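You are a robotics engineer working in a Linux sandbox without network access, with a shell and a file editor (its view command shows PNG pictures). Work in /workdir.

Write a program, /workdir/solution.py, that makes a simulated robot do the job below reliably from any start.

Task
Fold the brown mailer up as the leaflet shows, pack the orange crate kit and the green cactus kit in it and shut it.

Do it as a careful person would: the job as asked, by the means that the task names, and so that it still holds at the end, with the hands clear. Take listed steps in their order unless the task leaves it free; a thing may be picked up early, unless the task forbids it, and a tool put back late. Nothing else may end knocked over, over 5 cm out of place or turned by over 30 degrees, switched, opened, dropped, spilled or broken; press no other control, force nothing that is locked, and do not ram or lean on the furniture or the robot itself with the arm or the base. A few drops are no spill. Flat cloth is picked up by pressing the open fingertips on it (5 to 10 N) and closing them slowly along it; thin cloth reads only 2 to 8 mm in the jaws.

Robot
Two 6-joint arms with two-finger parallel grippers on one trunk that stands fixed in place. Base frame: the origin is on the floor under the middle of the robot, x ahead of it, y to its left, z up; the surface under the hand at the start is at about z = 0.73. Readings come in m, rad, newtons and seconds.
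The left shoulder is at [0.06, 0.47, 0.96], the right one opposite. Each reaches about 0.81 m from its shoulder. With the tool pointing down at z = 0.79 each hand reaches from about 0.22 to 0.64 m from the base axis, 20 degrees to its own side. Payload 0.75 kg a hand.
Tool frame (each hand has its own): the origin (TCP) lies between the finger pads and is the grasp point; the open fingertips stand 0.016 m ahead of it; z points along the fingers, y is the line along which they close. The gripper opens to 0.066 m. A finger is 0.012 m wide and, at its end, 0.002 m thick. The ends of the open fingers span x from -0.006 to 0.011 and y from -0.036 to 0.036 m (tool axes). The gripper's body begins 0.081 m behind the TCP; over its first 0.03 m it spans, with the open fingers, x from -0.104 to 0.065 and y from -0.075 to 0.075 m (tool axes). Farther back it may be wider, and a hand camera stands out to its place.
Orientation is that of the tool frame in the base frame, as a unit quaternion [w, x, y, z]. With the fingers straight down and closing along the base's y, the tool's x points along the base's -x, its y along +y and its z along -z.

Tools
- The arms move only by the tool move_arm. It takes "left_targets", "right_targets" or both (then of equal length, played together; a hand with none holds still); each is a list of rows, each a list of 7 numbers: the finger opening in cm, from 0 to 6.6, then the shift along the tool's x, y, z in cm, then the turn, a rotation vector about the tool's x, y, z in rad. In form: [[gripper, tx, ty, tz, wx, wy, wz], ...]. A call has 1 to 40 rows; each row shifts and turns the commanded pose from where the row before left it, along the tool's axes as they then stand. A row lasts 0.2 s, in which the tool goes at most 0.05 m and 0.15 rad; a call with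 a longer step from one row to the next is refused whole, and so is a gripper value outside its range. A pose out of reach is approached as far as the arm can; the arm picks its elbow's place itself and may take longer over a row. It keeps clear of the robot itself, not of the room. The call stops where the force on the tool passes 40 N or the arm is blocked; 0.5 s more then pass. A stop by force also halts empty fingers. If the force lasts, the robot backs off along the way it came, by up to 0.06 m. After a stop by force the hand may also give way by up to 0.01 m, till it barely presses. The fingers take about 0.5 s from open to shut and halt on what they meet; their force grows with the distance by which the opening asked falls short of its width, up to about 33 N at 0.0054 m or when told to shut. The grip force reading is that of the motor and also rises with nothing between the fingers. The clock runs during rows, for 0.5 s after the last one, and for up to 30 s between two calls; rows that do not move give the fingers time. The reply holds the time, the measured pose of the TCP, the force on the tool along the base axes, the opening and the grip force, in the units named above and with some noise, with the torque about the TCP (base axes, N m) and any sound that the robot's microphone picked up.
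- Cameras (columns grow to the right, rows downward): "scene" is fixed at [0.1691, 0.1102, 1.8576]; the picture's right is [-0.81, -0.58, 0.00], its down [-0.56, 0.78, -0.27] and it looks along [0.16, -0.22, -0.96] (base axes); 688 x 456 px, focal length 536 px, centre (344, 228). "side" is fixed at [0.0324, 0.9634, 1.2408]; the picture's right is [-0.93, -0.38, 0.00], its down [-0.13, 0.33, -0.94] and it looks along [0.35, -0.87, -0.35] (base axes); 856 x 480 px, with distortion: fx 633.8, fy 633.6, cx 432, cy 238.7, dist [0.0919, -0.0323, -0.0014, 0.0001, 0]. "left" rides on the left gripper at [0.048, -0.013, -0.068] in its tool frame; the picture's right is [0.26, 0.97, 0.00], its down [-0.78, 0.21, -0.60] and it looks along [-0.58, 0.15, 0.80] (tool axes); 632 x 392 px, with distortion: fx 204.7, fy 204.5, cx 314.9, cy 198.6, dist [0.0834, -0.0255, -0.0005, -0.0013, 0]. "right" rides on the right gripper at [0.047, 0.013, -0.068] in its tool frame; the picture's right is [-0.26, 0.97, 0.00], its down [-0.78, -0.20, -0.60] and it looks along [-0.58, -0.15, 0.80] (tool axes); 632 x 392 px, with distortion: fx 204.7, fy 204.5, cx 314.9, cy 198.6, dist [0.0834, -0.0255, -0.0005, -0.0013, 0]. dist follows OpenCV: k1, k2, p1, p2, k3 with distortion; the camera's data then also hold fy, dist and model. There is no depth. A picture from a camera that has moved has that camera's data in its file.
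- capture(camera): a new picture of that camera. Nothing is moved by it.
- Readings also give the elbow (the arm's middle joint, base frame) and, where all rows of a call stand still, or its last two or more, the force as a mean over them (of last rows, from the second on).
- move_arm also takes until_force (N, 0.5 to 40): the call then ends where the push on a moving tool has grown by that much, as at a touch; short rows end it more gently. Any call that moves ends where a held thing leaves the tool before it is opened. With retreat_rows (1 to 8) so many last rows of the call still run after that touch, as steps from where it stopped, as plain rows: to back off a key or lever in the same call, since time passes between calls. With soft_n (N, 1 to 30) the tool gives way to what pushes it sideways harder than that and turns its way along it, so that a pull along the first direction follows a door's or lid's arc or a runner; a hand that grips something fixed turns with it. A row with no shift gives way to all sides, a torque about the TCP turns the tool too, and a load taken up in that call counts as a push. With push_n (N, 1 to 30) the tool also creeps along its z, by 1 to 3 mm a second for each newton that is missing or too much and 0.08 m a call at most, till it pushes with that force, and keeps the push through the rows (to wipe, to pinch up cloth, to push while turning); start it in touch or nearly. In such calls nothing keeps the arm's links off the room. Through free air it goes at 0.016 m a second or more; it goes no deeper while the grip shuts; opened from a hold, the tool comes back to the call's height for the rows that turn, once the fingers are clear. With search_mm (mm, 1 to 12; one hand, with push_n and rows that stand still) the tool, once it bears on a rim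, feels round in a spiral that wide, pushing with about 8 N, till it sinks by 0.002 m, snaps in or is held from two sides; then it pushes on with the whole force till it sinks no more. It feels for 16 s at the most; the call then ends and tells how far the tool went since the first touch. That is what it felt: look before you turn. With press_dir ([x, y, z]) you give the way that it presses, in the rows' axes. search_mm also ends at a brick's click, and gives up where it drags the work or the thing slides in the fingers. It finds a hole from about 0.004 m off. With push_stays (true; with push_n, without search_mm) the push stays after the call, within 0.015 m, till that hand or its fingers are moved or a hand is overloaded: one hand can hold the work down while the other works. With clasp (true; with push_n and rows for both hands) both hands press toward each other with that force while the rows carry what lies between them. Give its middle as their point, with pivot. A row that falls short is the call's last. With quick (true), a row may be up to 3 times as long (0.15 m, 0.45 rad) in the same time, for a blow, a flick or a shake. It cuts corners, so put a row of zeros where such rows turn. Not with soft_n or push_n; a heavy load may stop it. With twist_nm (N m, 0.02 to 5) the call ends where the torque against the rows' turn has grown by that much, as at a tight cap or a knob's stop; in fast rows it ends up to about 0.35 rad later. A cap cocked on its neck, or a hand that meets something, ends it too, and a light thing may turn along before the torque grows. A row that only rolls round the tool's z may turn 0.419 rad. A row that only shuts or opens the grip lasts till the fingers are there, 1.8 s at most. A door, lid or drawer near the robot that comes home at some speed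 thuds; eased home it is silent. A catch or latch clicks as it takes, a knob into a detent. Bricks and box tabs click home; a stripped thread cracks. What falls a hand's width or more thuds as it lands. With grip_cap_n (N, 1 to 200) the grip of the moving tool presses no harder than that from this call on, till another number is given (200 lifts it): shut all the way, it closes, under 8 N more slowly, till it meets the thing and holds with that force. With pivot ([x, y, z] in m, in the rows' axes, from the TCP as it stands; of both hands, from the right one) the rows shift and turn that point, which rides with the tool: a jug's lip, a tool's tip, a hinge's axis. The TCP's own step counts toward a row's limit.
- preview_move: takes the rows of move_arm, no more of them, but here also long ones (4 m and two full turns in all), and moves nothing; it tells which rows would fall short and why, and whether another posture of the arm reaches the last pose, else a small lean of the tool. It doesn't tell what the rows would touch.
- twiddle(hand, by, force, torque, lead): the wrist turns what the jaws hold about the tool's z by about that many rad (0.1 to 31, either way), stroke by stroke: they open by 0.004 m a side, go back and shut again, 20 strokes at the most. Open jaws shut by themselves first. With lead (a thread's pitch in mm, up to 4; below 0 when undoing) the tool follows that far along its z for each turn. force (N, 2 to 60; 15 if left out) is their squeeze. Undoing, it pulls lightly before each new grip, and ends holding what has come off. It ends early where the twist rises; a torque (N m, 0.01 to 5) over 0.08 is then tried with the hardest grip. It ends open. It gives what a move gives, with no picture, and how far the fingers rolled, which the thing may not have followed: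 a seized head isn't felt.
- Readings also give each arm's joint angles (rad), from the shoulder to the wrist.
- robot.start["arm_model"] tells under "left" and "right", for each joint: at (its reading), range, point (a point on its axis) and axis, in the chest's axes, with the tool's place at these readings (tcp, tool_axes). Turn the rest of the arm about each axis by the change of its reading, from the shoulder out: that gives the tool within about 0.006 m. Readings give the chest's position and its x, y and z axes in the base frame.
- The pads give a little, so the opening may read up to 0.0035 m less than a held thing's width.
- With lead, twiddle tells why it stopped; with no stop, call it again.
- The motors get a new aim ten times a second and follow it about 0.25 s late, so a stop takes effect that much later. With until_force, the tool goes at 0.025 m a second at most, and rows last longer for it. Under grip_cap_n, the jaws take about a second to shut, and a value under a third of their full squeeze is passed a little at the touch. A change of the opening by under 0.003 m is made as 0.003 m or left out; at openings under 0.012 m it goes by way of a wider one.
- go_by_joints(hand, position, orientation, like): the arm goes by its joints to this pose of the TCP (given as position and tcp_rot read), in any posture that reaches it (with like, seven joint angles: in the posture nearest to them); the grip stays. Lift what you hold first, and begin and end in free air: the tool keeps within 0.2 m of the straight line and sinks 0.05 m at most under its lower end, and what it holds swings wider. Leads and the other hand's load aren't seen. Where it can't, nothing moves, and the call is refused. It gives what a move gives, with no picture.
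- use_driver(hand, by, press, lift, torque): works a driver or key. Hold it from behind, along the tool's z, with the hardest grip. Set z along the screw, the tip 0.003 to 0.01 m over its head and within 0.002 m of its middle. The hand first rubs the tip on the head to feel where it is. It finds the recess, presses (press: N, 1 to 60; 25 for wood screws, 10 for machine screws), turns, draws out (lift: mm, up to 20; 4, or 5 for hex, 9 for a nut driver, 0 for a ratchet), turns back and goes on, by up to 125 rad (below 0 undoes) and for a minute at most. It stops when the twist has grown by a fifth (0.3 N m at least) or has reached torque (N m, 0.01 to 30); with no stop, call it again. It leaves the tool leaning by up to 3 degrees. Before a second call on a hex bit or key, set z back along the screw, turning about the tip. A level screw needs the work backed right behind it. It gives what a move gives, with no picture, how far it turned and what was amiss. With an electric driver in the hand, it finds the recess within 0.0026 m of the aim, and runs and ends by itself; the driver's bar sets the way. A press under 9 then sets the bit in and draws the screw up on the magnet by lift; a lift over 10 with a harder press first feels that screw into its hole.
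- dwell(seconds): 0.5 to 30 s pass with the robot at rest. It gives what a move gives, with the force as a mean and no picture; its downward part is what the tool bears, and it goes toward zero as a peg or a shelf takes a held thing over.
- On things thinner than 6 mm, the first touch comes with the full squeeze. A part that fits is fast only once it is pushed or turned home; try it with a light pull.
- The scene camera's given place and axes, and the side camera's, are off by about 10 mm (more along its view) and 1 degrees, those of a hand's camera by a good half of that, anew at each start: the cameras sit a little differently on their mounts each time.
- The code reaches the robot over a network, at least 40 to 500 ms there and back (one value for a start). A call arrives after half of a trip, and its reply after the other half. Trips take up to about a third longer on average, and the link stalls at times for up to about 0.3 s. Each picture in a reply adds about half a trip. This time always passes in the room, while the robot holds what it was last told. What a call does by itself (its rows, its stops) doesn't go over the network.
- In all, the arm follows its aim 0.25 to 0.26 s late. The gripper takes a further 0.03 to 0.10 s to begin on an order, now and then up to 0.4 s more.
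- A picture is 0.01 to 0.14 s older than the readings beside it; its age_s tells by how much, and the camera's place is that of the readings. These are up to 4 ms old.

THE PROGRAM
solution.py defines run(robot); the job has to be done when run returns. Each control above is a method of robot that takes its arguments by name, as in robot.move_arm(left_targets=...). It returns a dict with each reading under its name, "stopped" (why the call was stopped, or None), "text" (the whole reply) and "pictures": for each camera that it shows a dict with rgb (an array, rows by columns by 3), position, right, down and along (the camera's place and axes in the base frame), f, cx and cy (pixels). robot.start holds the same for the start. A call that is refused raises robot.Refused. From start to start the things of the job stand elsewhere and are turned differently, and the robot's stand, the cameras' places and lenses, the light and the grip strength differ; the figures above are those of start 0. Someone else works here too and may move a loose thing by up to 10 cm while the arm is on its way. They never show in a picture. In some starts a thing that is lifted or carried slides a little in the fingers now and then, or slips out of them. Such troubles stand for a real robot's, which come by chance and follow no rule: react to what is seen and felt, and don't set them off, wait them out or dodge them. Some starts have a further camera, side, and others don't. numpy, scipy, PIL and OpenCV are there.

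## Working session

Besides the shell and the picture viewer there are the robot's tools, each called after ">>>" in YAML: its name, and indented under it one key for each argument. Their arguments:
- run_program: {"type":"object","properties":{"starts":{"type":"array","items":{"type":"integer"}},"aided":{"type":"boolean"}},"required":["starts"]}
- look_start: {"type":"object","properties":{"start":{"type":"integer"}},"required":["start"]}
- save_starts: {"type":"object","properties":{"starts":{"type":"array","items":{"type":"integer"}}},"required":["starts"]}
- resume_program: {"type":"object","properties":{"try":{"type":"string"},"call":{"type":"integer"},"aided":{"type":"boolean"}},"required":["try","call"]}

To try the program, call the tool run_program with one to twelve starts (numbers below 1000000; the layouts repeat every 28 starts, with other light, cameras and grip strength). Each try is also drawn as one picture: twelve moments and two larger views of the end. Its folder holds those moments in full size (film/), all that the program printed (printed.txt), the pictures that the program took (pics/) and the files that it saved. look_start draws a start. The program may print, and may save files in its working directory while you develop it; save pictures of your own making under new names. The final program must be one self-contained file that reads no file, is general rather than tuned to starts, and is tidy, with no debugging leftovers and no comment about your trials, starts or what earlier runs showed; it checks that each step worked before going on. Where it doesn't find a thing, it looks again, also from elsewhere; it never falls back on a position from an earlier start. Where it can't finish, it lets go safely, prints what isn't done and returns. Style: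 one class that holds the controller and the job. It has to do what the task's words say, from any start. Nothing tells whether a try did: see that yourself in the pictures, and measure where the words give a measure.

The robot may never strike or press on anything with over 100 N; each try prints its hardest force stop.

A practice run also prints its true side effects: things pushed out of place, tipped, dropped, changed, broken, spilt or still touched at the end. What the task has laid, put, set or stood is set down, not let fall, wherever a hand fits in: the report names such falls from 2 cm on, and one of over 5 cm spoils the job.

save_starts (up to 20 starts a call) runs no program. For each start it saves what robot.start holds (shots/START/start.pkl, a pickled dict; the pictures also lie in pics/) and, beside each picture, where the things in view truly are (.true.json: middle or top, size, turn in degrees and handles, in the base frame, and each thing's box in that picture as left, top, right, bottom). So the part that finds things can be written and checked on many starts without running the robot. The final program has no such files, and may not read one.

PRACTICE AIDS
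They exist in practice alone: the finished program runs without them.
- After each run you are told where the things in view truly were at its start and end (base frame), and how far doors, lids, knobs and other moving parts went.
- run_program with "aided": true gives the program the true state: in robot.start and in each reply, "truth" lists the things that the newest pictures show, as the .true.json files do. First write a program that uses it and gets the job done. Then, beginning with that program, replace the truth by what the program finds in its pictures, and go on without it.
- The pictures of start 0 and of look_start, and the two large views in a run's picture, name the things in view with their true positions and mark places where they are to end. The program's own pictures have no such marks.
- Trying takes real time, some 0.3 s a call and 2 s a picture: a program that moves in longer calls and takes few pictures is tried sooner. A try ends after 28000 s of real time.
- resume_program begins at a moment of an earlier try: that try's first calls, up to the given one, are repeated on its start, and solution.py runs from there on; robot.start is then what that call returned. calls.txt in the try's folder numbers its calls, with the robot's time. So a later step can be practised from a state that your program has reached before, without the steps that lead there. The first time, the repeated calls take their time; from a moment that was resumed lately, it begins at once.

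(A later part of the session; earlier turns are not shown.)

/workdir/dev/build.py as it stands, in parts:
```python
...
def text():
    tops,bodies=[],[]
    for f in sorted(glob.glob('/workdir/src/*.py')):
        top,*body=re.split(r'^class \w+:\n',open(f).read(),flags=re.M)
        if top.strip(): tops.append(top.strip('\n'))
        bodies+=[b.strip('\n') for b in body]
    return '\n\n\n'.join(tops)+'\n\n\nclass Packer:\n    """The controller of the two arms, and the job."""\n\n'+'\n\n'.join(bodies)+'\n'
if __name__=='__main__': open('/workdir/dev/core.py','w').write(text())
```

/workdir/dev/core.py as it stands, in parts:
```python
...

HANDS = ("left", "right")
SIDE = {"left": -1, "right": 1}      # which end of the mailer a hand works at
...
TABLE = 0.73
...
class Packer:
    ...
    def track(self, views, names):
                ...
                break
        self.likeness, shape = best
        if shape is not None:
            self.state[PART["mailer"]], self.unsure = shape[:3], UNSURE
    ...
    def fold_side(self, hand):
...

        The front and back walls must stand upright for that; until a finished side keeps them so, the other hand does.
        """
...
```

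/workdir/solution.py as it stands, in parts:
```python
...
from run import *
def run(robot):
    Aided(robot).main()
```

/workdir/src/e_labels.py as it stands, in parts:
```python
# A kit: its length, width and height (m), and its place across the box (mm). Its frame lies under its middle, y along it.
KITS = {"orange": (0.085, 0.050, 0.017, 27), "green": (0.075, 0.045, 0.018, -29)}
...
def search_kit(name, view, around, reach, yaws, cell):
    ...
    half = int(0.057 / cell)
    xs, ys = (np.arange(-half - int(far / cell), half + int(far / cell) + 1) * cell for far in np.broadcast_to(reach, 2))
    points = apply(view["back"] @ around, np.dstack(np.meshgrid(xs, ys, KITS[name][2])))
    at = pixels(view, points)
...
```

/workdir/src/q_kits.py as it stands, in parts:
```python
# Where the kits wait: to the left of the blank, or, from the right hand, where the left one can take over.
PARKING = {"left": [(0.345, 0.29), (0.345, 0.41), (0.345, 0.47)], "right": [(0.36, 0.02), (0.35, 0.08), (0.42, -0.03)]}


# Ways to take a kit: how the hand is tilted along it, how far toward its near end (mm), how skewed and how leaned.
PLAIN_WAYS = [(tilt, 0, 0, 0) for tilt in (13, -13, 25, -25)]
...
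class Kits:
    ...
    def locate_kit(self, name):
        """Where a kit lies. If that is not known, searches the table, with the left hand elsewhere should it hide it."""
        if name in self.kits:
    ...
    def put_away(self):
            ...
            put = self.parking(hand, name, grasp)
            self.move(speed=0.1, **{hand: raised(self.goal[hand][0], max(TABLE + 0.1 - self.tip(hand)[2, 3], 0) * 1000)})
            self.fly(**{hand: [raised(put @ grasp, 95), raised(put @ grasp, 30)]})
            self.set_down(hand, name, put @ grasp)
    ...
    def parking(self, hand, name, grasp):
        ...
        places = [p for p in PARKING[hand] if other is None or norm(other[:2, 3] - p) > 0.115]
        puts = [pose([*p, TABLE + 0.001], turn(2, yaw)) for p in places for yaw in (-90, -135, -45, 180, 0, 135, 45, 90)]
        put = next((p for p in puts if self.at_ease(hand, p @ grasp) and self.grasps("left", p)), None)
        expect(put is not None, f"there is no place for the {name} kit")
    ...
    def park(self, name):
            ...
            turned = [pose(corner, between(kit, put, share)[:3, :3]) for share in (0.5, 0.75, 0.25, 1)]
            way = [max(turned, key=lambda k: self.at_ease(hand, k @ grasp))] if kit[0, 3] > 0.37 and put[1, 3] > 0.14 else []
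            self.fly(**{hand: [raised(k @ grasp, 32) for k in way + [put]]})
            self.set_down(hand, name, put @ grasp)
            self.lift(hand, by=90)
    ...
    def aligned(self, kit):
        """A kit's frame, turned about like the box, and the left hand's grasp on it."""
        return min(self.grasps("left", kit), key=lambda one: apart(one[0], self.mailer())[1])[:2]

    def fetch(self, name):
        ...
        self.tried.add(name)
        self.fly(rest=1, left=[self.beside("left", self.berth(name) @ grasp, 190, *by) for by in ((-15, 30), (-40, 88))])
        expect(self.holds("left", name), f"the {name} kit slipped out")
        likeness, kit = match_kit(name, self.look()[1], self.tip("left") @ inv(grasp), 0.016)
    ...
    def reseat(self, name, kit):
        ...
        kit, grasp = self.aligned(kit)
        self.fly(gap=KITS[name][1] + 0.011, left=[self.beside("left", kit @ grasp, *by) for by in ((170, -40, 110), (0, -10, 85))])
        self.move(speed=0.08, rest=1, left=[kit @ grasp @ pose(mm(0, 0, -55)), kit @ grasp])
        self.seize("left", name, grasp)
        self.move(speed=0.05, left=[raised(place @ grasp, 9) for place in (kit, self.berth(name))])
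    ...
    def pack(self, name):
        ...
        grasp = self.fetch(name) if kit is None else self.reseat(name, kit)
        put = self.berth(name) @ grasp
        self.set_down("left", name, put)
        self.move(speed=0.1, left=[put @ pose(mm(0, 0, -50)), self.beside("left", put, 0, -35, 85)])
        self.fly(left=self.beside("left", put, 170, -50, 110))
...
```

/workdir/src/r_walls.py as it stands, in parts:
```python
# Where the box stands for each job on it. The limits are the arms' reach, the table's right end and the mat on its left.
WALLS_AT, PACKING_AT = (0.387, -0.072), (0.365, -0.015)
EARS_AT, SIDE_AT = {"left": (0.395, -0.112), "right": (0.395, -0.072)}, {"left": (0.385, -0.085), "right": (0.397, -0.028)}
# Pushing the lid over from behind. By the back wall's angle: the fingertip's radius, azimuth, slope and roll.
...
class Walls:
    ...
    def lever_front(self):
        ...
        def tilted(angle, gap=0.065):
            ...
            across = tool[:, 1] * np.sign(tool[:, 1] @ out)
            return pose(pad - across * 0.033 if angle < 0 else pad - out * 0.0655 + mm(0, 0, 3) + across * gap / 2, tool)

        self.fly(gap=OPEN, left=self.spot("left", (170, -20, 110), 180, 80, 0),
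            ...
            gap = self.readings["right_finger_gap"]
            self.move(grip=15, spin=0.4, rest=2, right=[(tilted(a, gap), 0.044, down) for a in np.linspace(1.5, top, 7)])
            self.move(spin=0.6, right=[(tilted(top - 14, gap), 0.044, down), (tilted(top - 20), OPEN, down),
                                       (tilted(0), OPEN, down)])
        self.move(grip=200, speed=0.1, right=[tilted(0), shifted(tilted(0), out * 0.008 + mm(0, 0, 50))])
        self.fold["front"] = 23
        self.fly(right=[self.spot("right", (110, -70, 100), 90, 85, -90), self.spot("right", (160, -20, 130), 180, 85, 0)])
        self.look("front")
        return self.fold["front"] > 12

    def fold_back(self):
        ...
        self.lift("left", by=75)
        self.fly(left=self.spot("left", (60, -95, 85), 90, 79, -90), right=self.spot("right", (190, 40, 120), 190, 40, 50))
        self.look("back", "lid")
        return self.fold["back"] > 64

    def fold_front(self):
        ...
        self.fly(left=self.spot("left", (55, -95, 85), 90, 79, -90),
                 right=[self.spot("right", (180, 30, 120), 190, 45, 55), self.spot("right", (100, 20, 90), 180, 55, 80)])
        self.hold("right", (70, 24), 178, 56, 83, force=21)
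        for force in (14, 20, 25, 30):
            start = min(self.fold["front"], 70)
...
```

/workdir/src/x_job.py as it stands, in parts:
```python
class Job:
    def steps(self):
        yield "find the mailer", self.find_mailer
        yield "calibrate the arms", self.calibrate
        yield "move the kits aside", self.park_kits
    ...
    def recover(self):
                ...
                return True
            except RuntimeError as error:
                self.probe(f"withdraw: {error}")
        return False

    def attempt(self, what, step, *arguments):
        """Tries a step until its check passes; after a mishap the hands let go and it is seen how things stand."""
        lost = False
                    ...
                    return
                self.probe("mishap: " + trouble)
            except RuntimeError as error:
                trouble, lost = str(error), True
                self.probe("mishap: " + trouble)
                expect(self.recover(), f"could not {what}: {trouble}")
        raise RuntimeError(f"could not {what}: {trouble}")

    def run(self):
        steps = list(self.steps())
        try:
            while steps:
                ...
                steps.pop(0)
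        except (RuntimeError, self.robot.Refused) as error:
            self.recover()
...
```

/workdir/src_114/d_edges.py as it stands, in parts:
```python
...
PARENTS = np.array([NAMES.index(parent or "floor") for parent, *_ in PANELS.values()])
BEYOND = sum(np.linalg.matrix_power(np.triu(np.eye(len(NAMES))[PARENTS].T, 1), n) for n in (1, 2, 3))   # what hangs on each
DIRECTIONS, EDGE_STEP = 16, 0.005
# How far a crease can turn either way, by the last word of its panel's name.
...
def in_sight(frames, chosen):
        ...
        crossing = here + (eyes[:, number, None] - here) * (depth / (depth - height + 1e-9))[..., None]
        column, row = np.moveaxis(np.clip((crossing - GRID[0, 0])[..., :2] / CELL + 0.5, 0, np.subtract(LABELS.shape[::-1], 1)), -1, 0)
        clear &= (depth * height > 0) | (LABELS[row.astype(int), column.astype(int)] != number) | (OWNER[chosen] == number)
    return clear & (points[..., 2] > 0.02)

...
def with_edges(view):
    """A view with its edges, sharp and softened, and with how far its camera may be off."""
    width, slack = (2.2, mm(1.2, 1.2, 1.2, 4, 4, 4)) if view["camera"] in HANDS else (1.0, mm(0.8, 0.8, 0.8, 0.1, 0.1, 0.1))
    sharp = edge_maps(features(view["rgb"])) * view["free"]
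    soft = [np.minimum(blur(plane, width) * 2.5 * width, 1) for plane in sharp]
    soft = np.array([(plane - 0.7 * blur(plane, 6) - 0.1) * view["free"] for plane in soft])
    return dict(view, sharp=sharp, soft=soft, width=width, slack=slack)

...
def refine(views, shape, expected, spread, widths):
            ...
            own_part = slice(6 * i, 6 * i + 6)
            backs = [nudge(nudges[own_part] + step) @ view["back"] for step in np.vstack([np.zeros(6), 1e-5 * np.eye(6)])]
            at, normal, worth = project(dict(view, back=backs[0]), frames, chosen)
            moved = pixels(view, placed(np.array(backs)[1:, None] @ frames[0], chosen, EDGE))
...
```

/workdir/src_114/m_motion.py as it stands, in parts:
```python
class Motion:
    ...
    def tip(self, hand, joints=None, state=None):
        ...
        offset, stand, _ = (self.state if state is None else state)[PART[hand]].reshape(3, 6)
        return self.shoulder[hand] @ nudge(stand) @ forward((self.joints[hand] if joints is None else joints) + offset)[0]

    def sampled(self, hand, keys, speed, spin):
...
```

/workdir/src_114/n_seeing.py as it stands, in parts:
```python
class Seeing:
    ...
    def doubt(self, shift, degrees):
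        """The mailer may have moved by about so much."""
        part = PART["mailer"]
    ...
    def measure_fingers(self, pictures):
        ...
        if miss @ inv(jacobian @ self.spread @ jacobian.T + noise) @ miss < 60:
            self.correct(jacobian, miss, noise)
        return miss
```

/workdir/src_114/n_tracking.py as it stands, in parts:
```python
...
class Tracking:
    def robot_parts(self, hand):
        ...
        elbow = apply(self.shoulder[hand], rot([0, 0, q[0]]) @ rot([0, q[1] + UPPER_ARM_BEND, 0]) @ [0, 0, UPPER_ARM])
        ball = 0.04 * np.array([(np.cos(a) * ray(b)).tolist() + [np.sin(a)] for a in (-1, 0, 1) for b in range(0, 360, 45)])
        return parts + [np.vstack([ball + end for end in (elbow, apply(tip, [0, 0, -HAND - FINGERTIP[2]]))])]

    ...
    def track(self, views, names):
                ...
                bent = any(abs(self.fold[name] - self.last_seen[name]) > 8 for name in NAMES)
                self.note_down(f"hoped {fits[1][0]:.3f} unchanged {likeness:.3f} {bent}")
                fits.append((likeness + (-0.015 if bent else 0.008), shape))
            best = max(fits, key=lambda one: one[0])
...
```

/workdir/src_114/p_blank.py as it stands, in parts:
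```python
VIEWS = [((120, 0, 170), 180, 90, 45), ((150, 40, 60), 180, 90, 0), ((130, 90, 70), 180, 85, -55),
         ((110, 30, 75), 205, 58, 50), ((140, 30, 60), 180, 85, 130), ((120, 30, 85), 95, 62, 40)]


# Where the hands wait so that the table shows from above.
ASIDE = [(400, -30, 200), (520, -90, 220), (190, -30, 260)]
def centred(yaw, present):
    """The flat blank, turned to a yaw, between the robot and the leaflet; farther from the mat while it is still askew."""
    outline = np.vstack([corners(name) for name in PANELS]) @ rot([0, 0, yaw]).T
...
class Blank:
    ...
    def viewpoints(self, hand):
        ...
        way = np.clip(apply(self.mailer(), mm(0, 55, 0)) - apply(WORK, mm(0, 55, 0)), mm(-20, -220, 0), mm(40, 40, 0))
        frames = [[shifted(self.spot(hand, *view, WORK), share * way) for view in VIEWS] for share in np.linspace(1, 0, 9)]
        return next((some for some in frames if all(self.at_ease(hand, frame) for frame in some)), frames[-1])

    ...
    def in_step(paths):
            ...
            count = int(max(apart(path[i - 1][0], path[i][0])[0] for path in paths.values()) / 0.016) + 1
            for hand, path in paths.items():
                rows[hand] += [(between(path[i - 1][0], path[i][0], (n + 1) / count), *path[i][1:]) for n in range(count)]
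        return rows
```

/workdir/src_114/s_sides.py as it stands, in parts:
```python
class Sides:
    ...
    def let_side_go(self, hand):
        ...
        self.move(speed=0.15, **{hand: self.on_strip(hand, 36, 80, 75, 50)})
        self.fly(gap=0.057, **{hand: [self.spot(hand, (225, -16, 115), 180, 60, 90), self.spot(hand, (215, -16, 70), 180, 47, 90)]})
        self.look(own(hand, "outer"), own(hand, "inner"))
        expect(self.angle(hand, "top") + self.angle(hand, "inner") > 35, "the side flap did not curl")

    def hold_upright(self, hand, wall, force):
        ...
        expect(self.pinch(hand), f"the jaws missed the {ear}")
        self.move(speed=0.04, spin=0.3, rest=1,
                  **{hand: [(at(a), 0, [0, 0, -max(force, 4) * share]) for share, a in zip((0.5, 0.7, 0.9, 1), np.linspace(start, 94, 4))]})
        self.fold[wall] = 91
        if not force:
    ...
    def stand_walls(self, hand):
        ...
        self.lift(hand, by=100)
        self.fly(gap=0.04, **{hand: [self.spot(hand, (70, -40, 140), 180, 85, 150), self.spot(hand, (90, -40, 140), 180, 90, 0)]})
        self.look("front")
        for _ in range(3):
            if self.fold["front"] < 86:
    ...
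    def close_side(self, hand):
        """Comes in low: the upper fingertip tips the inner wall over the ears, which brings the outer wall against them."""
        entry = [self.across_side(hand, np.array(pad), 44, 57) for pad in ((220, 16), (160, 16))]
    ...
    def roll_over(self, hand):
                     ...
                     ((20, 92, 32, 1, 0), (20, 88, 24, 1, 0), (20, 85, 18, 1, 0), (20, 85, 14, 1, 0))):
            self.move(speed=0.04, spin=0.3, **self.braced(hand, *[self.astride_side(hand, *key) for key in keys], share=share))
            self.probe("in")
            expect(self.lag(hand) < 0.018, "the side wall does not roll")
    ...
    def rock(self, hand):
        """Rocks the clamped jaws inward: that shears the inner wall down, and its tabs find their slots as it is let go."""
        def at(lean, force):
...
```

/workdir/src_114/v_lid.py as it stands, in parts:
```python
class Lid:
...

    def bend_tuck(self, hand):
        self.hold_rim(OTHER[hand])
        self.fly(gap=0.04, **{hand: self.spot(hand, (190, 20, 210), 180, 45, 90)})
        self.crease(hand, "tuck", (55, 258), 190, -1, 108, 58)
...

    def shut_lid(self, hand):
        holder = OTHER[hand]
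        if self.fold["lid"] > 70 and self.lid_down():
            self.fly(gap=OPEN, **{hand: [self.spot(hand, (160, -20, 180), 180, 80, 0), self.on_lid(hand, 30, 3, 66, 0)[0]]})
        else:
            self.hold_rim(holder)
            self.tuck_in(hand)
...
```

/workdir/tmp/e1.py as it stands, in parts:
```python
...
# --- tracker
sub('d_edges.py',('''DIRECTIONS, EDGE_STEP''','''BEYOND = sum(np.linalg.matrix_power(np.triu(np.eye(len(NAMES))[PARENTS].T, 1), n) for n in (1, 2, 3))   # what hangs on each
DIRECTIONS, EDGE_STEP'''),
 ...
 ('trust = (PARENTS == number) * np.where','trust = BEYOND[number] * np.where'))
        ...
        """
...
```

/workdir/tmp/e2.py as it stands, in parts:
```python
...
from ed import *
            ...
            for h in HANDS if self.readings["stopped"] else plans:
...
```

```bash
cd /workdir; python3 - <<'EOF'
import sys; sys.path.insert(0,'dev')
from ed import *
sub('d_edges.py',
('''BEYOND = sum(np.linalg.matrix_power(np.triu(np.eye(len(NAMES))[PARENTS].T, 1), n) for n in (1, 2, 3))   # what hangs on each
''','''# For each panel, which others hang on it.
BEYOND = sum(np.linalg.matrix_power(np.triu(np.eye(len(NAMES))[PARENTS].T, 1), n) for n in (1, 2, 3))
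'''),
('''        column, row = np.moveaxis(np.clip((crossing - GRID[0, 0])[..., :2] / CELL + 0.5, 0, np.subtract(LABELS.shape[::-1], 1)), -1, 0)
        clear &= (depth * height > 0) | (LABELS[row.astype(int), column.astype(int)] != number) | (OWNER[chosen] == number)
''','''        met = look_up(LABELS, (crossing - GRID[0, 0])[..., :2] / CELL)
        clear &= (depth * height > 0) | (met != number) | (OWNER[chosen] == number)
'''),
('''    width, slack = (2.2, mm(1.2, 1.2, 1.2, 4, 4, 4)) if view["camera"] in HANDS else (1.0, mm(0.8, 0.8, 0.8, 0.1, 0.1, 0.1))
''','''    width, shift, swing = (2.2, 1.2, 4) if view["camera"] in HANDS else (1.0, 0.8, 0.1)
'''),
('width=width, slack=slack)','width=width, slack=np.repeat(mm(shift, swing), 3))'),
('''            backs = [nudge(nudges[own_part] + step) @ view["back"] for step in np.vstack([np.zeros(6), 1e-5 * np.eye(6)])]
''','''            backs = [nudge(nudges[own_part] + step) @ view["back"] for step in 1e-5 * np.eye(7, 6, -1)]
'''))
sub('e_labels.py',
('# A kit: its length, width and height (m), and its place across the box (mm). Its frame lies under its middle, y along it.',
 '# A kit: its length, width and height (m) and its place across the box (mm). Its frame is under its middle, y along it.'),
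('''    xs, ys = (np.arange(-half - int(far / cell), half + int(far / cell) + 1) * cell for far in np.broadcast_to(reach, 2))
''','''    xs, ys = (np.arange(-cells, cells + 1) * cell for cells in half + (np.broadcast_to(reach, 2) / cell).astype(int))
'''))
sub('m_motion.py',
('''        return self.shoulder[hand] @ nudge(stand) @ forward((self.joints[hand] if joints is None else joints) + offset)[0]
''','''        joints = self.joints[hand] if joints is None else joints
        return self.shoulder[hand] @ nudge(stand) @ forward(joints + offset)[0]
'''))
sub('n_tracking.py',
('''        ball = 0.04 * np.array([(np.cos(a) * ray(b)).tolist() + [np.sin(a)] for a in (-1, 0, 1) for b in range(0, 360, 45)])
''','''        ball = 0.04 * np.array([[*np.cos(a) * ray(b), np.sin(a)] for a in (-1, 0, 1) for b in range(0, 360, 45)])
'''),
('''                self.note_down(f"hoped {fits[1][0]:.3f} unchanged {likeness:.3f} {bent}")
''','''                self.note_down(f"hoped {fits[1][0]:.3f} unchanged {likeness:.3f} {bent}")
'''))
sub('p_blank.py',
('''VIEWS = [''','''# Poses from which a hand's camera looks at the flat blank: the fingertips' place (mm), azimuth, slope and roll.
VIEWS = ['''),
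('''((120, 30, 85), 95, 62, 40)]


# Where''','''((120, 30, 85), 95, 62, 40)]
# Where'''),
('''    """The flat blank, turned to a yaw, between the robot and the leaflet; farther from the mat while it is still askew."""''',
'''    """The flat blank, turned to a yaw, between the robot and the leaflet; farther from the mat while it is askew."""'''),
('''        frames = [[shifted(self.spot(hand, *view, WORK), share * way) for view in VIEWS] for share in np.linspace(1, 0, 9)]
''','''        frames = [[shifted(self.spot(hand, *view, WORK), by) for view in VIEWS] for by in np.linspace(way, 0, 9)]
'''),
('''            for hand, path in paths.items():
                rows[hand] += [(between(path[i - 1][0], path[i][0], (n + 1) / count), *path[i][1:]) for n in range(count)]
''','''            for hand, path in paths.items():
                rows[hand] += [(between(path[i - 1][0], path[i][0], share), *path[i][1:])
                               for share in np.arange(1, count + 1) / count]
'''))
sub('q_kits.py',
('''(0.42, -0.03)]}


# Ways''','''(0.42, -0.03)]}
# Ways'''),
('''"""Where a kit lies. If that is not known, searches the table, with the left hand elsewhere should it hide it."""''','''"""Where a kit lies. If that is not known, searches the table, moving the left hand in case it hides the kit."""'''),
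('''            self.move(speed=0.1, **{hand: raised(self.goal[hand][0], max(TABLE + 0.1 - self.tip(hand)[2, 3], 0) * 1000)})
''','''            rise = max(TABLE + 0.1 - self.tip(hand)[2, 3], 0)
            self.move(speed=0.1, **{hand: shifted(self.goal[hand][0], [0, 0, rise])})
'''),
('''        puts = [pose([*p, TABLE + 0.001], turn(2, yaw)) for p in places for yaw in (-90, -135, -45, 180, 0, 135, 45, 90)]
''','''        yaws = (-90, -135, -45, 180, 0, 135, 45, 90)
        puts = [pose([*p, TABLE + 0.001], turn(2, yaw)) for p in places for yaw in yaws]
'''),
('''            way = [max(turned, key=lambda k: self.at_ease(hand, k @ grasp))] if kit[0, 3] > 0.37 and put[1, 3] > 0.14 else []
            self.fly(**{hand: [raised(k @ grasp, 32) for k in way + [put]]})
''','''            way = [put]
            if kit[0, 3] > 0.37 and put[1, 3] > 0.14:
                way.insert(0, max(turned, key=lambda k: self.at_ease(hand, k @ grasp)))
            self.fly(**{hand: [raised(k @ grasp, 32) for k in way]})
'''),
('''        self.fly(rest=1, left=[self.beside("left", self.berth(name) @ grasp, 190, *by) for by in ((-15, 30), (-40, 88))])
''','''        put = self.berth(name) @ grasp
        self.fly(rest=1, left=[self.beside("left", put, 190, -15, 30), self.beside("left", put, 190, -40, 88)])
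'''),
('''        self.fly(gap=KITS[name][1] + 0.011, left=[self.beside("left", kit @ grasp, *by) for by in ((170, -40, 110), (0, -10, 85))])
''','''        self.fly(gap=KITS[name][1] + 0.011,
                 left=[self.beside("left", kit @ grasp, *by) for by in ((170, -40, 110), (0, -10, 85))])
'''))
sub('r_walls.py',
('''# Where the box stands for each job on it. The limits are the arms' reach, the table's right end and the mat on its left.''','''# Where the box stands for each job on it: within the arms' reach, between the table's right end and the mat.'''),
('''EARS_AT, SIDE_AT = {"left": (0.395, -0.112), "right": (0.395, -0.072)}, {"left": (0.385, -0.085), "right": (0.397, -0.028)}''','''EARS_AT = {"left": (0.395, -0.112), "right": (0.395, -0.072)}
SIDE_AT = {"left": (0.385, -0.085), "right": (0.397, -0.028)}'''),
('''            return pose(pad - across * 0.033 if angle < 0 else pad - out * 0.0655 + mm(0, 0, 3) + across * gap / 2, tool)
''','''            if angle < 0:
                return pose(pad - across * 0.033, tool)
            return pose(pad - out * 0.0655 + mm(0, 0, 3) + across * gap / 2, tool)
'''),
('''            self.move(grip=15, spin=0.4, rest=2, right=[(tilted(a, gap), 0.044, down) for a in np.linspace(1.5, top, 7)])
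''','''            self.move(grip=15, spin=0.4, rest=2,
                      right=[(tilted(angle, gap), 0.044, down) for angle in np.linspace(1.5, top, 7)])
'''),
('''        self.fly(right=[self.spot("right", (110, -70, 100), 90, 85, -90), self.spot("right", (160, -20, 130), 180, 85, 0)])
''','''        self.fly(right=[self.spot("right", (110, -70, 100), 90, 85, -90),
                        self.spot("right", (160, -20, 130), 180, 85, 0)])
'''),
('''        self.fly(left=self.spot("left", (60, -95, 85), 90, 79, -90), right=self.spot("right", (190, 40, 120), 190, 40, 50))
''','''        self.fly(left=self.spot("left", (60, -95, 85), 90, 79, -90),
                 right=self.spot("right", (190, 40, 120), 190, 40, 50))
'''),
('''                 right=[self.spot("right", (180, 30, 120), 190, 45, 55), self.spot("right", (100, 20, 90), 180, 55, 80)])
''','''                 right=[self.spot("right", (180, 30, 120), 190, 45, 55),
                        self.spot("right", (100, 20, 90), 180, 55, 80)])
'''))
sub('s_sides.py',
('''        self.fly(gap=0.057, **{hand: [self.spot(hand, (225, -16, 115), 180, 60, 90), self.spot(hand, (215, -16, 70), 180, 47, 90)]})
''','''        self.fly(gap=0.057, **{hand: [self.spot(hand, (225, -16, 115), 180, 60, 90),
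                                      self.spot(hand, (215, -16, 70), 180, 47, 90)]})
'''),
('''        self.move(speed=0.04, spin=0.3, rest=1,
                  **{hand: [(at(a), 0, [0, 0, -max(force, 4) * share]) for share, a in zip((0.5, 0.7, 0.9, 1), np.linspace(start, 94, 4))]})
''','''        keys = zip(np.linspace(start, 94, 4), max(force, 4) * np.array([0.5, 0.7, 0.9, 1]))
        self.move(speed=0.04, spin=0.3, rest=1, **{hand: [(at(angle), 0, [0, 0, -down]) for angle, down in keys]})
'''),
('''        self.fly(gap=0.04, **{hand: [self.spot(hand, (70, -40, 140), 180, 85, 150), self.spot(hand, (90, -40, 140), 180, 90, 0)]})
''','''        self.fly(gap=0.04, **{hand: [self.spot(hand, (70, -40, 140), 180, 85, 150),
                                     self.spot(hand, (90, -40, 140), 180, 90, 0)]})
'''),
('''"""Comes in low: the upper fingertip tips the inner wall over the ears, which brings the outer wall against them."""''','''"""Comes in low: the upper fingertip tips the inner wall over the ears, and the outer wall follows."""'''),
('''            self.move(speed=0.04, spin=0.3, **self.braced(hand, *[self.astride_side(hand, *key) for key in keys], share=share))
''','''            path = [self.astride_side(hand, *key) for key in keys]
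            self.move(speed=0.04, spin=0.3, **self.braced(hand, *path, share=share))
'''),
('''"""Rocks the clamped jaws inward: that shears the inner wall down, and its tabs find their slots as it is let go."""''','''"""Rocks the clamped jaws inward: that shears the inner wall down; let go, its tabs find their slots."""'''))
sub('v_lid.py',
('''            self.fly(gap=OPEN, **{hand: [self.spot(hand, (160, -20, 180), 180, 80, 0), self.on_lid(hand, 30, 3, 66, 0)[0]]})
''','''            self.fly(gap=OPEN, **{hand: [self.spot(hand, (160, -20, 180), 180, 80, 0),
                                         self.on_lid(hand, 30, 3, 66, 0)[0]]})
'''),
('''    def shut_lid(self, hand):
''','''    def shut_lid(self, hand):
        """Tucks the lid in, unless it is down already, and presses it home."""
'''),
('''    def bend_tuck(self, hand):
''','''    def bend_tuck(self, hand):
        """Bends the lid's front flap over, so that it can be steered in behind the front wall."""
'''))
sub('x_job.py',
('''    def steps(self):
''','''    def steps(self):
        """The job: each step's name, and the method that does and checks it."""
'''),
('''                self.probe(f"withdraw: {error}")
''','''                print(f"The hands did not come clear: {error}.")
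'''),
('''                self.probe("mishap: " + trouble)
            except RuntimeError as error:
                trouble, lost = str(error), True
                self.probe("mishap: " + trouble)
                expect(self.recover(), f"could not {what}: {trouble}")
''','''            except RuntimeError as error:
                trouble, lost = str(error), True
            self.probe("mishap: " + trouble)
            print(f"A try to {what} did not work: {trouble}.")
            expect(not lost or self.recover(), f"could not {what}: {trouble}")
'''),
('''    def run(self):
''','''    def run(self):
        """Does the whole job or, failing that, lets go and tells what is left."""
'''))
EOF
python3 dev/build.py; awk 'length>120{print FILENAME": "FNR": "length}' src/*.py; cat dev/run.py; cat dev/DR
```

```text
"""development harness: logging, checkpoints, and stand-ins for sight that use the truth"""
import pickle,os,glob,time,traceback
from core import *
import core
cv2.setNumThreads(1)
np.set_printoptions(precision=1,suppress=True,linewidth=170)
LONG={'front':'front wall','back':'back wall','lid':'lid','tuck':'tuck flap'}
for h in HANDS: LONG.update({f'{h} outer':f'{h} outer wall',f'{h} top':f'{h} wall top',f'{h} inner':f'{h} inner wall',f'{h} wing':f'{h} lid wing',f'{h} front ear':f'{h} front ear',f'{h} back ear':f'{h} back ear'})
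SHORT={n:(''.join(w[0] for w in n.split()) if ' ' in n else {'front':'F','back':'B','lid':'L','tuck':'T'}[n]) for n in LONG}
KITNAME={'orange':'orange crate kit','green':'green cactus kit'}
class Spy:
    def __init__(s,robot,dev): s._r=robot; s._d=dev; s.start=robot.start; s.Refused=robot.Refused
    def __getattr__(s,n):
        f=getattr(s._r,n)
        def g(**k):
            r=f(**k); s._d.spy(n,k,r); return r
        return g
class Logged(Packer):
    SKIP=('robot','out','log','pics','readings','truth','seen','fresh','t0')
    def __init__(s,robot):
        s.out=open('log.txt','w'); s.truth={}; s.seen={}; s.fresh={}; s.log=[]; s.pics=[]; s.ncall=0; s.nlook=0; s.step=0; s.names=None; s.t0=time.time()
        s.spy('start',{},robot.start); Packer.__init__(s,Spy(robot,s))
    def p(s,*a): print(*a,file=s.out,flush=True)
    def spy(s,n,k,r):
        if n!='start': s.ncall+=1
        if 'truth' in r:
            s.seen={t['name'].replace('brown mailer ',''):t for t in r['truth']}; s.truth.update(s.seen); s.fresh.update(s.seen)
        if r.get('stopped'): s.p('   STOPPED',s.where(),r['stopped'][:90])
        for l in r.get('text','').split('\n'):
            if n!='start' and any(w in l for w in('sound','heard','short','click','thud')): s.p('   TEXT',s.where(),l[:330])
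        if n=='capture':
            c=k['camera']; p=r['pictures'][c]; name=f'p{len(s.pics):03d}_{c}.png'; cv2.imwrite(name,p['rgb'][:,:,::-1])
            s.pics.append({a:b for a,b in p.items() if a!='rgb'}|dict(file=name,camera=c,look=s.nlook,step=s.step,names=s.names,where=s.where(),truth=dict(s.seen),joints={h:s.joints[h].copy() for h in HANDS},state=s.state.copy(),spread=s.spread.copy(),fold=dict(s.fold),latched=set(s.latched),flat=set(s.flat),last_seen=dict(s.last_seen),unsure=s.unsure,gauge=getattr(s,'gauge',np.zeros(3)),tcp={h:s.read_tcp(h) for h in HANDS},gaps={h:s.readings[h+'_finger_gap'] for h in HANDS},shoulder=s.shoulder,ncall=s.ncall))
        else: s.log.append({a:b for a,b in r.items() if a not in('pictures','arm_model')}|dict(call=n,args=k,ncall=s.ncall,where=s.where(),aim=dict(getattr(s,'aim',{})),goal=dict(getattr(s,'goal',{})),state=getattr(s,'state',np.zeros(1)).copy()))
    def where(s):
        st=[f for f in traceback.extract_stack() if f.filename.endswith('core.py') and f.name not in('move','play','attempt','capture','fly','look','view','<listcomp>')]
        return '>'.join(f'{f.name}' for f in st[-2:])+(f':{st[-1].lineno}' if st else '')
    def save(s): pickle.dump((s.log,s.pics),open('log.pkl','wb'))
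    def angles(s,T): return ' '.join(f"{SHORT[n]}={T[l]['now']:.0f}" for n,l in LONG.items() if l in T and abs(T[l]['now'])>2.5)
    def q(s,tag='',T=None):
        m=s.truth.get('brown mailer')
        s.p(f"{s.ncall} {s.readings['clock']:.0f}s",tag,'|',*(['%.0f,%.0f,%.0f'%(m['centre'][0]*1000,m['centre'][1]*1000,m['yaw'])+(f" tilt{m['tilt']}" if m['tilt'] else ''),s.angles(T or s.seen)] if m else ['%.0f,%.0f,%.0f'%tuple(s.state[-3:]*[1e3,1e3,57.3]),' '.join(f'{SHORT[n]}={s.fold[n]:.0f}' for n in LONG if abs(s.fold[n])>2.5)]))
    def err(s,h):
        T=s.tip(h);G=s.goal[h][0]; e=s.mailer()[:3,:3].T@(T-G)[:3,3]*1000; return f"{h[0]}e{e[0]:.0f},{e[1]:.0f},{e[2]:.0f} g{s.readings[h+'_finger_gap']*1000:.1f}"
    def tab(s):
        o=''
        for h in HANDS:
            a=[s.truth.get(LONG[f'{h} {n}'],{}).get('now',0) for n in('outer','top','inner')]
            if sum(a)>235 and h not in s.latched:
                p=np.array([88,1.5])+63*ray(a[0])+7*ray(a[0]+a[1])+64.5*ray(sum(a)); o+=f' [o{a[0]:.1f} t{a[1]:.1f} tab {p[0]:.1f},{p[1]:.1f}]'
        return o+(' CLICK' if 'click' in s.heard else '')
    def probe(s,tag): s.mark(); s.q(f"  {tag} {s.err('left')} {s.err('right')}"+s.tab())
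    def mark(s):
        pickle.dump({k:v for k,v in s.__dict__.items() if k not in s.SKIP}|{'truth':s.truth},open(f'ck_{s.step:02d}_{s.readings["clock"]:.1f}.pkl','wb'))
    def resume(s):
        c=s.readings['clock']
        if c>0:
            n=os.getcwd().split('start')[-1].split('_')[0]
            f=min(sorted(glob.glob(f'/workdir/runs/*_start{n}/ck_*_*.pkl'))[::-1],key=lambda f:abs(float(f[:-4].split('_')[-1])-c))
            t=s.truth; s.__dict__.update(pickle.load(open(f,'rb'))); s.truth.update(t); s.note(s.readings); s.p('resumed',f,c)
    def main(s,until=99,skip=()):
        try:
            s.resume()
            for i,(what,*step) in enumerate(s.steps()):
                if i<s.step or i in skip: continue
                if i>until: break
                s.step=i; s.note(s.robot.dwell(seconds=.5)); s.mark(); s.p(f'== {i} {what} (call {s.ncall}, {s.readings["clock"]:.0f}s, real {time.time()-s.t0:.0f}s cpu {time.process_time():.0f}s)')
                s.attempt(what,*step); s.save()
            s.step=i; s.note(s.robot.dwell(seconds=.5)); s.mark(); s.p(f'== END (call {s.ncall}, {s.readings["clock"]:.0f}s, real {time.time()-s.t0:.0f}s cpu {time.process_time():.0f}s)')
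        except RuntimeError as e: s.p('GAVE UP',e)
        except Exception: s.p(traceback.format_exc()[-900:])
        finally: s.save()
    def true_place(s):
        m=s.truth['brown mailer']; return np.array([*m['centre'][:2],rad(m['yaw'])])
    def true_kit(s,name):
        t=s.truth[KITNAME[name]]; return pose([*t['centre'][:2],t['foot_top_z'][0]],turn(2,t['yaw']-90))
class Aided(Logged):
    """real sight; the truth is only logged"""
    gauge=np.zeros(3)
    def note_down(s,t): s.out.write('   '+t if len(t)<7 else '   '+t+'\n')
    def regauge(s): s.gauge=s.state[-3:]-s.true_place()
    def calibrate(s):
        ok=Packer.calibrate(s)
        if s.truth: s.regauge(); s.p('   gauge',s.gauge*[1000,1000,57.3])
        return ok
    def look(s,*names):
        s.nlook+=1; s.names=names; s.fresh={}; before=s.state[-3:].copy()
        try: return Packer.look(s,*names)
        finally:
            s.names=None; e=s.state[-3:]-(s.true_place()+s.gauge if s.truth else before); e=np.r_[e[:2]*1000,np.degrees(wrap(e[2]))]
            bad=' '.join(f'{SHORT[n]}~{s.fold[n]:.0f}' for n,l in LONG.items() if (abs(s.fold[n]-s.fresh[l]['now'])>(2.5 if n in('front','back') else 7) if l in s.fresh else n in names))
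            s.q(f'look{s.nlook} {s.where()} q{s.likeness:.2f}'+(f' E{e[0]:.0f},{e[1]:.0f},{e[2]:.0f}' if max(abs(e)*[1,1,2])>2.5 else '')+' '+bad,s.fresh)
    def kitlog(s,f,name,*a):
        s.nlook+=1; s.names=(name,); K=f(s,name,*a); s.names=None; t=s.truth.get(KITNAME[name])
        s.p('   '+f.__name__,name,(K[:2,3]*1000).round(),*(['err',(K[:2,3]-t['centre'][:2]-s.gauge[:2])*1000,'tilt',t['tilt']] if t else [])); return K
    def find_kit(s,*a): return s.kitlog(Packer.find_kit,*a)
    def locate_kit(s,*a): return s.kitlog(Packer.locate_kit,*a)
#!/bin/bash
# DR layout first last pattern : dry run, only serious lines (or lines matching pattern)
cd /workdir; dev/DRY $1 $2 $3 2>&1 | grep -E "REACH|LIM|SING|Error|Traceback|line |==|cmd ([0-9]|1[0-3]|-[0-9]+)( |$)|table=-|plate=-${4:+|$4}" | cut -c1-${W:-130}
```

```bash
cd /workdir; python3 - <<'EOF'
import sys; sys.path.insert(0,'dev')
from ed import *
sub('q_kits.py',('''        return min(self.grasps("left", kit), key=lambda one: apart(one[0], self.mailer())[1])[:2]
''','''        grasps = self.grasps("left", kit)
        expect(grasps, "the left hand cannot get around the kit")
        return min(grasps, key=lambda one: apart(one[0], self.mailer())[1])[:2]
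'''))
sub('x_job.py',('except (RuntimeError, self.robot.Refused) as error:','except (RuntimeError, ValueError, self.robot.Refused) as error:'))
sub('n_seeing.py',('''            self.correct(jacobian, miss, noise)
        return miss
''','''            self.correct(jacobian, miss, noise)
'''))
EOF
python3 dev/build.py; cp solution.py dev/solution_dev.py; cat > dev/final.py <<'EOF'
"""builds the self-contained program from src, without the development hooks"""
import sys,re,glob; sys.path.insert(0,'/workdir/dev')
HEAD='''"""Folds a flat mailer into a box, packs the orange and the green kit into it and shuts it.

The arms and cameras are first calibrated on the flat blank. From then on a model of the mailer's panels is fitted to
the pictures before and after each fold, and a step whose check fails is done again from where things then stand.
One hand always steadies the light box while the other folds. Forces are applied by aiming the soft joints beyond
what they touch. Lengths are in metres, but in millimetres where they belong to the mailer or a kit.
"""
'''
TOP={'a_base':'The robot, and poses','b_mailer':'The mailer','c_vision':'Seeing the flat blank','d_edges':'Seeing the mailer while it is folded',
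     'e_labels':'Seeing the kits','n_tracking':'The job'}
BODY={'m_motion':'Moving the arms','n_seeing':'Calibrating and looking','o_hands':'What the hands can do with card','p_blank':'The flat blank',
      'q_kits':'The kits','r_walls':'The front and back walls','s_sides':'The side walls','v_lid':'The lid','x_job':'The job'}
def rule(t,ind=''): return f'{ind}# --- {t} '.ljust(100,'-')
def text():
    tops,bodies=[],[]
    for f in sorted(glob.glob('/workdir/src/*.py')):
        n=f.split('/')[-1][:-3]; top,*body=re.split(r'^class \w+:\n',open(f).read(),flags=re.M)
        top=top.strip('\n')
        if n=='a_base':
            imports,top=top.split('HANDS = (',1); tops.append(imports.strip('\n')); top='HANDS = ('+top
        if top: tops.append((rule(TOP[n])+'\n\n' if n in TOP else '')+top)
        bodies+=[(rule(BODY[n],'    ')+'\n\n' if n in BODY else '')+b.strip('\n') for b in body]
    t='\n\n\n'.join(tops)+'\n\n\nclass Packer:\n    """The controller of the two arms, and the job."""\n\n'+'\n\n'.join(bodies)+'\n'
    t=t[:t.index('\n    def probe(')]
    t=t.replace('''        except RuntimeError as error:
            self.probe(f"cut short: {error}")
''','''        except RuntimeError:
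''')
    t=re.sub(r'^ *self\.(probe|note_down)\(.*\)\n','',t,flags=re.M)
    t=t.replace('        self.likeness, shape = best\n','        shape = best[1]\n')
    return HEAD+t.rstrip('\n')+'\n\n\ndef run(robot):\n    Packer(robot).run()\n'
if __name__=='__main__': open(sys.argv[1] if sys.argv[1:] else '/workdir/solution.py','w').write(text())
EOF
python3 dev/final.py; python3 -m pyflakes solution.py 2>&1 | head; python3 -c "
import ast,re,collections
t=open('solution.py').read(); T=ast.parse(t)
names=[n.name for n in ast.walk(T) if isinstance(n,ast.FunctionDef)]+[x.id for n in T.body if isinstance(n,ast.Assign) for g in n.targets for x in ast.walk(g) if isinstance(x,ast.Name)]
print([n for n in set(names) if len(re.findall(r'\b'+n+r'\b',t))<2])
print([n for n,c in collections.Counter([n.name for n in T.body if isinstance(n,ast.FunctionDef)]+['.'+m.name for n in T.body if isinstance(n,ast.ClassDef) for m in n.body if isinstance(m,ast.FunctionDef)]).items() if c>1])
print(collections.Counter(re.findall(r'self\.(\w+)\b',t)).most_common()[-25:])
"; grep -n "probe\|note_down\|likeness, shape\|open(" solution.py; wc solution.py; cat dev/DRY; W=160 dev/DR 0,9,14 0 18 | tail -30
```

```text
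python3.13: No module named pyflakes
['__init__']
[]
[('raise_side', 1), ('curl_side', 1), ('stand_walls', 1), ('let_side_go', 1), ('close_side', 1), ('ease_ear', 1), ('roll_over', 1), ('latch', 1), ('carry', 1), ('tuck_in', 1), ('find_mailer', 1), ('park_kits', 1), ('place_blank', 1), ('lift_lid', 1), ('lever_front', 1), ('fold_back', 1), ('fold_front', 1), ('fold_ears', 1), ('fold_side', 1), ('pack', 1), ('bend_tuck', 1), ('shut_lid', 1), ('withdraw', 1), ('steps', 1), ('attempt', 1)]
1066:                likeness, shape = fit(start, self.last_seen, np.minimum(slack, 3))
  2226  14519 116699 solution.py
#!/bin/bash
python3 /workdir/dev/build.py; python3 /workdir/dev/dry.py "$@" 2>&1 | sed -E 's/ [lr].f[+-]\/[a-z]+=[-0-9]+//g' | awk '(NF>4) || /Error|Stop|pulled/' | cut -c1-170
== 9: 8 fold the front wall 22s
== 9: 9 fold the right ears 53s
== 9: 10 fold the left ears 42s
== 9: 11 fold the left side wall 137s
== 9: 12 fold the right side wall 108s
== 9: 13 pack the orange kit 22s
== 9: 14 pack the green kit 22s
== 9: 15 fold the left wing 31s
== 9: 16 bend the tuck flap 27s
== 9: 17 fold the right wing 25s
== 9: 18 shut the lid 21s
== 14: 0 find the mailer 4s
== 14: 1 calibrate the arms 15s
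== 14: 2 move the kits aside 29s
== 14: 3 lay the blank square 25s
== 14: 4 calibrate the arms 16s
== 14: 5 lift the lid 44s
== 14: 6 lift the front wall 28s
== 14: 7 fold the back wall 23s
== 14: 8 fold the front wall 22s
== 14: 9 fold the right ears 53s
== 14: 10 fold the left ears 42s
== 14: 11 fold the left side wall 137s
== 14: 12 fold the right side wall 108s
== 14: 13 pack the orange kit 22s
== 14: 14 pack the green kit 22s
== 14: 15 fold the left wing 31s
== 14: 16 bend the tuck flap 27s
== 14: 17 fold the right wing 25s
== 14: 18 shut the lid 21s
```

```bash
cd /workdir; python3 dev/trk.py 114:224:20,40,60,75,85 2>&1 | tail -7; python3 dev/kitlik.py 114 224; ls -d runs/* | sed -E 's/.*_start([0-9]+).*/\1/' | sort -n | uniq | tail -8 | tr '\n' ' '; ls shots | sort -n | tail -3 | tr '\n' ' '; python3 - <<'EOF'
import builtins,symtable,importlib.util
t=open('/workdir/solution.py').read(); s=importlib.util.spec_from_file_location('s','/workdir/solution.py'); m=importlib.util.module_from_spec(s); s.loader.exec_module(m)
def walk(T):
    for x in T.get_symbols():
        if x.is_global() and x.is_referenced() and not hasattr(m,x.get_name()) and not hasattr(builtins,x.get_name()): print('undefined',x.get_name(),T.get_name())
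    for c in T.get_children(): walk(c)
walk(symtable.symtable(t,'s','exec'))
import re
attrs=set(re.findall(r'self\.(\w+)',t)); sets=set(re.findall(r'self\.(\w+)(?:, [^=\n]*)? = ',t))|set(re.findall(r', self\.(\w+) = ',t))
print([a for a in attrs if not hasattr(m.Packer,a) and a not in sets])
EOF
rm -rf src_115; cp -r src src_115; cp solution.py solution_115.py; tail -62 solution.py
```

```text
Traceback (most recent call last):
  File "/workdir/dev/trk.py", line 48, in <module>
    jobs+=[(run,int(start),k,L[k]) for k in ks if L[k][0]['names'] or not os.environ.get('NAMED')]
                                                  ~^^^
KeyError: 75
224 os67 gs48 Fol74 Fgl60 Fol70 Fgl57
241 242 247 249 250 251 255 266 25 26 27 undefined y top
undefined x top
undefined panel top
undefined parent top
undefined name top
undefined tilt top
[]
        """The job: each step's name, and the method that does and checks it."""
        yield "find the mailer", self.find_mailer
        yield "calibrate the arms", self.calibrate
        yield "move the kits aside", self.park_kits
        yield "lay the blank square", self.place_blank
        yield "calibrate the arms", self.calibrate
        yield "lift the lid", self.lift_lid
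        yield "lift the front wall", self.lever_front
        yield "fold the back wall", self.fold_back
        yield "fold the front wall", self.fold_front
        for hand in ("right", "left"):
            yield f"fold the {hand} ears", self.fold_ears, hand
        for hand in ("left", "right"):
            yield f"fold the {hand} side wall", self.fold_side, hand
        for name in KITS:
            yield f"pack the {name} kit", self.pack, name
        yield "fold the left wing", self.fold_wing, "left"
        yield "bend the tuck flap", self.bend_tuck, "right"
        yield "fold the right wing", self.fold_wing, "right"
        yield "shut the lid", self.shut_lid, "right"

    def recover(self):
        """Takes the hands clear, as far as that can be done. Returns whether it could."""
        for _ in range(3):
            try:
                self.withdraw()
                return True
            except RuntimeError as error:
                print(f"The hands did not come clear: {error}.")
        return False

    def attempt(self, what, step, *arguments):
        """Tries a step until its check passes; after a mishap the hands let go and it is seen how things stand."""
        lost = False
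        for _ in range(6):
            try:
                if lost:
                    self.doubt(0.008, 4)
                    self.look(*self.touched)
                self.touched, lost, trouble = set(), False, "its check failed"
                if step(*arguments):
                    return
            except RuntimeError as error:
                trouble, lost = str(error), True
            print(f"A try to {what} did not work: {trouble}.")
            expect(not lost or self.recover(), f"could not {what}: {trouble}")
        raise RuntimeError(f"could not {what}: {trouble}")

    def run(self):
        """Does the whole job or, failing that, lets go and tells what is left."""
        steps = list(self.steps())
        try:
            while steps:
                self.attempt(*steps[0])
                steps.pop(0)
        except (RuntimeError, ValueError, self.robot.Refused) as error:
            self.recover()
            print(f"Stopped, {error}. Not done:", "; ".join(step[0] for step in steps))


def run(robot):
    Packer(robot).run()
```

```bash
cd /workdir; python3 dev/trk.py 114:224:24,40,60,70,88 2>&1 | tail -7
```

```text
Traceback (most recent call last):
  File "/workdir/dev/trk.py", line 48, in <module>
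    jobs+=[(run,int(start),k,L[k]) for k in ks if L[k][0]['names'] or not os.environ.get('NAMED')]
                                                  ~^^^
KeyError: 70
```

```bash
cd /workdir; python3 dev/trk.py 114:224:40-48 2>&1 | tail -12
```

```text
114:40 fold_ear [1 0 1]>[-0.8  2.2  0. ] q0.22 B:53>56(59) 0.219 0.195 True
114:41 fold_ears [-1  3  1]>[0.6 0.8 0.9] q0.28  0.282 0.250 True
114:42 hold [1 1 1]>[1.2 0.6 1.2] q0.25  
114:43 drag [-1 -2  1]>[-0.4 -0.7  0.9] q0.24 B:57>56(59) 
114:44 pry [ 0 -1  1]>[ 0.  -0.4  1. ] q0.22 B:56>56(59) 
114:45 raise_side [0 0 1]>[-0.   0.2  0.6] q0.27  0.267 0.258 True
114:46 raise_side [0 0 1]>[ 0.  -0.2  0.7] q0.27  0.272 0.124 True
114:47 stand_walls [-3  3  1]>[-1.1  1.   0.5] q0.24  0.244 0.234 True
114:48 hold_uprigh [-1  1  1]>[-1.   0.8  0.6] q0.25  0.244 0.245 False
n 9 median [-0.   0.6  0.7] mad [0.6 0.4 0.2] 3.1s each
```

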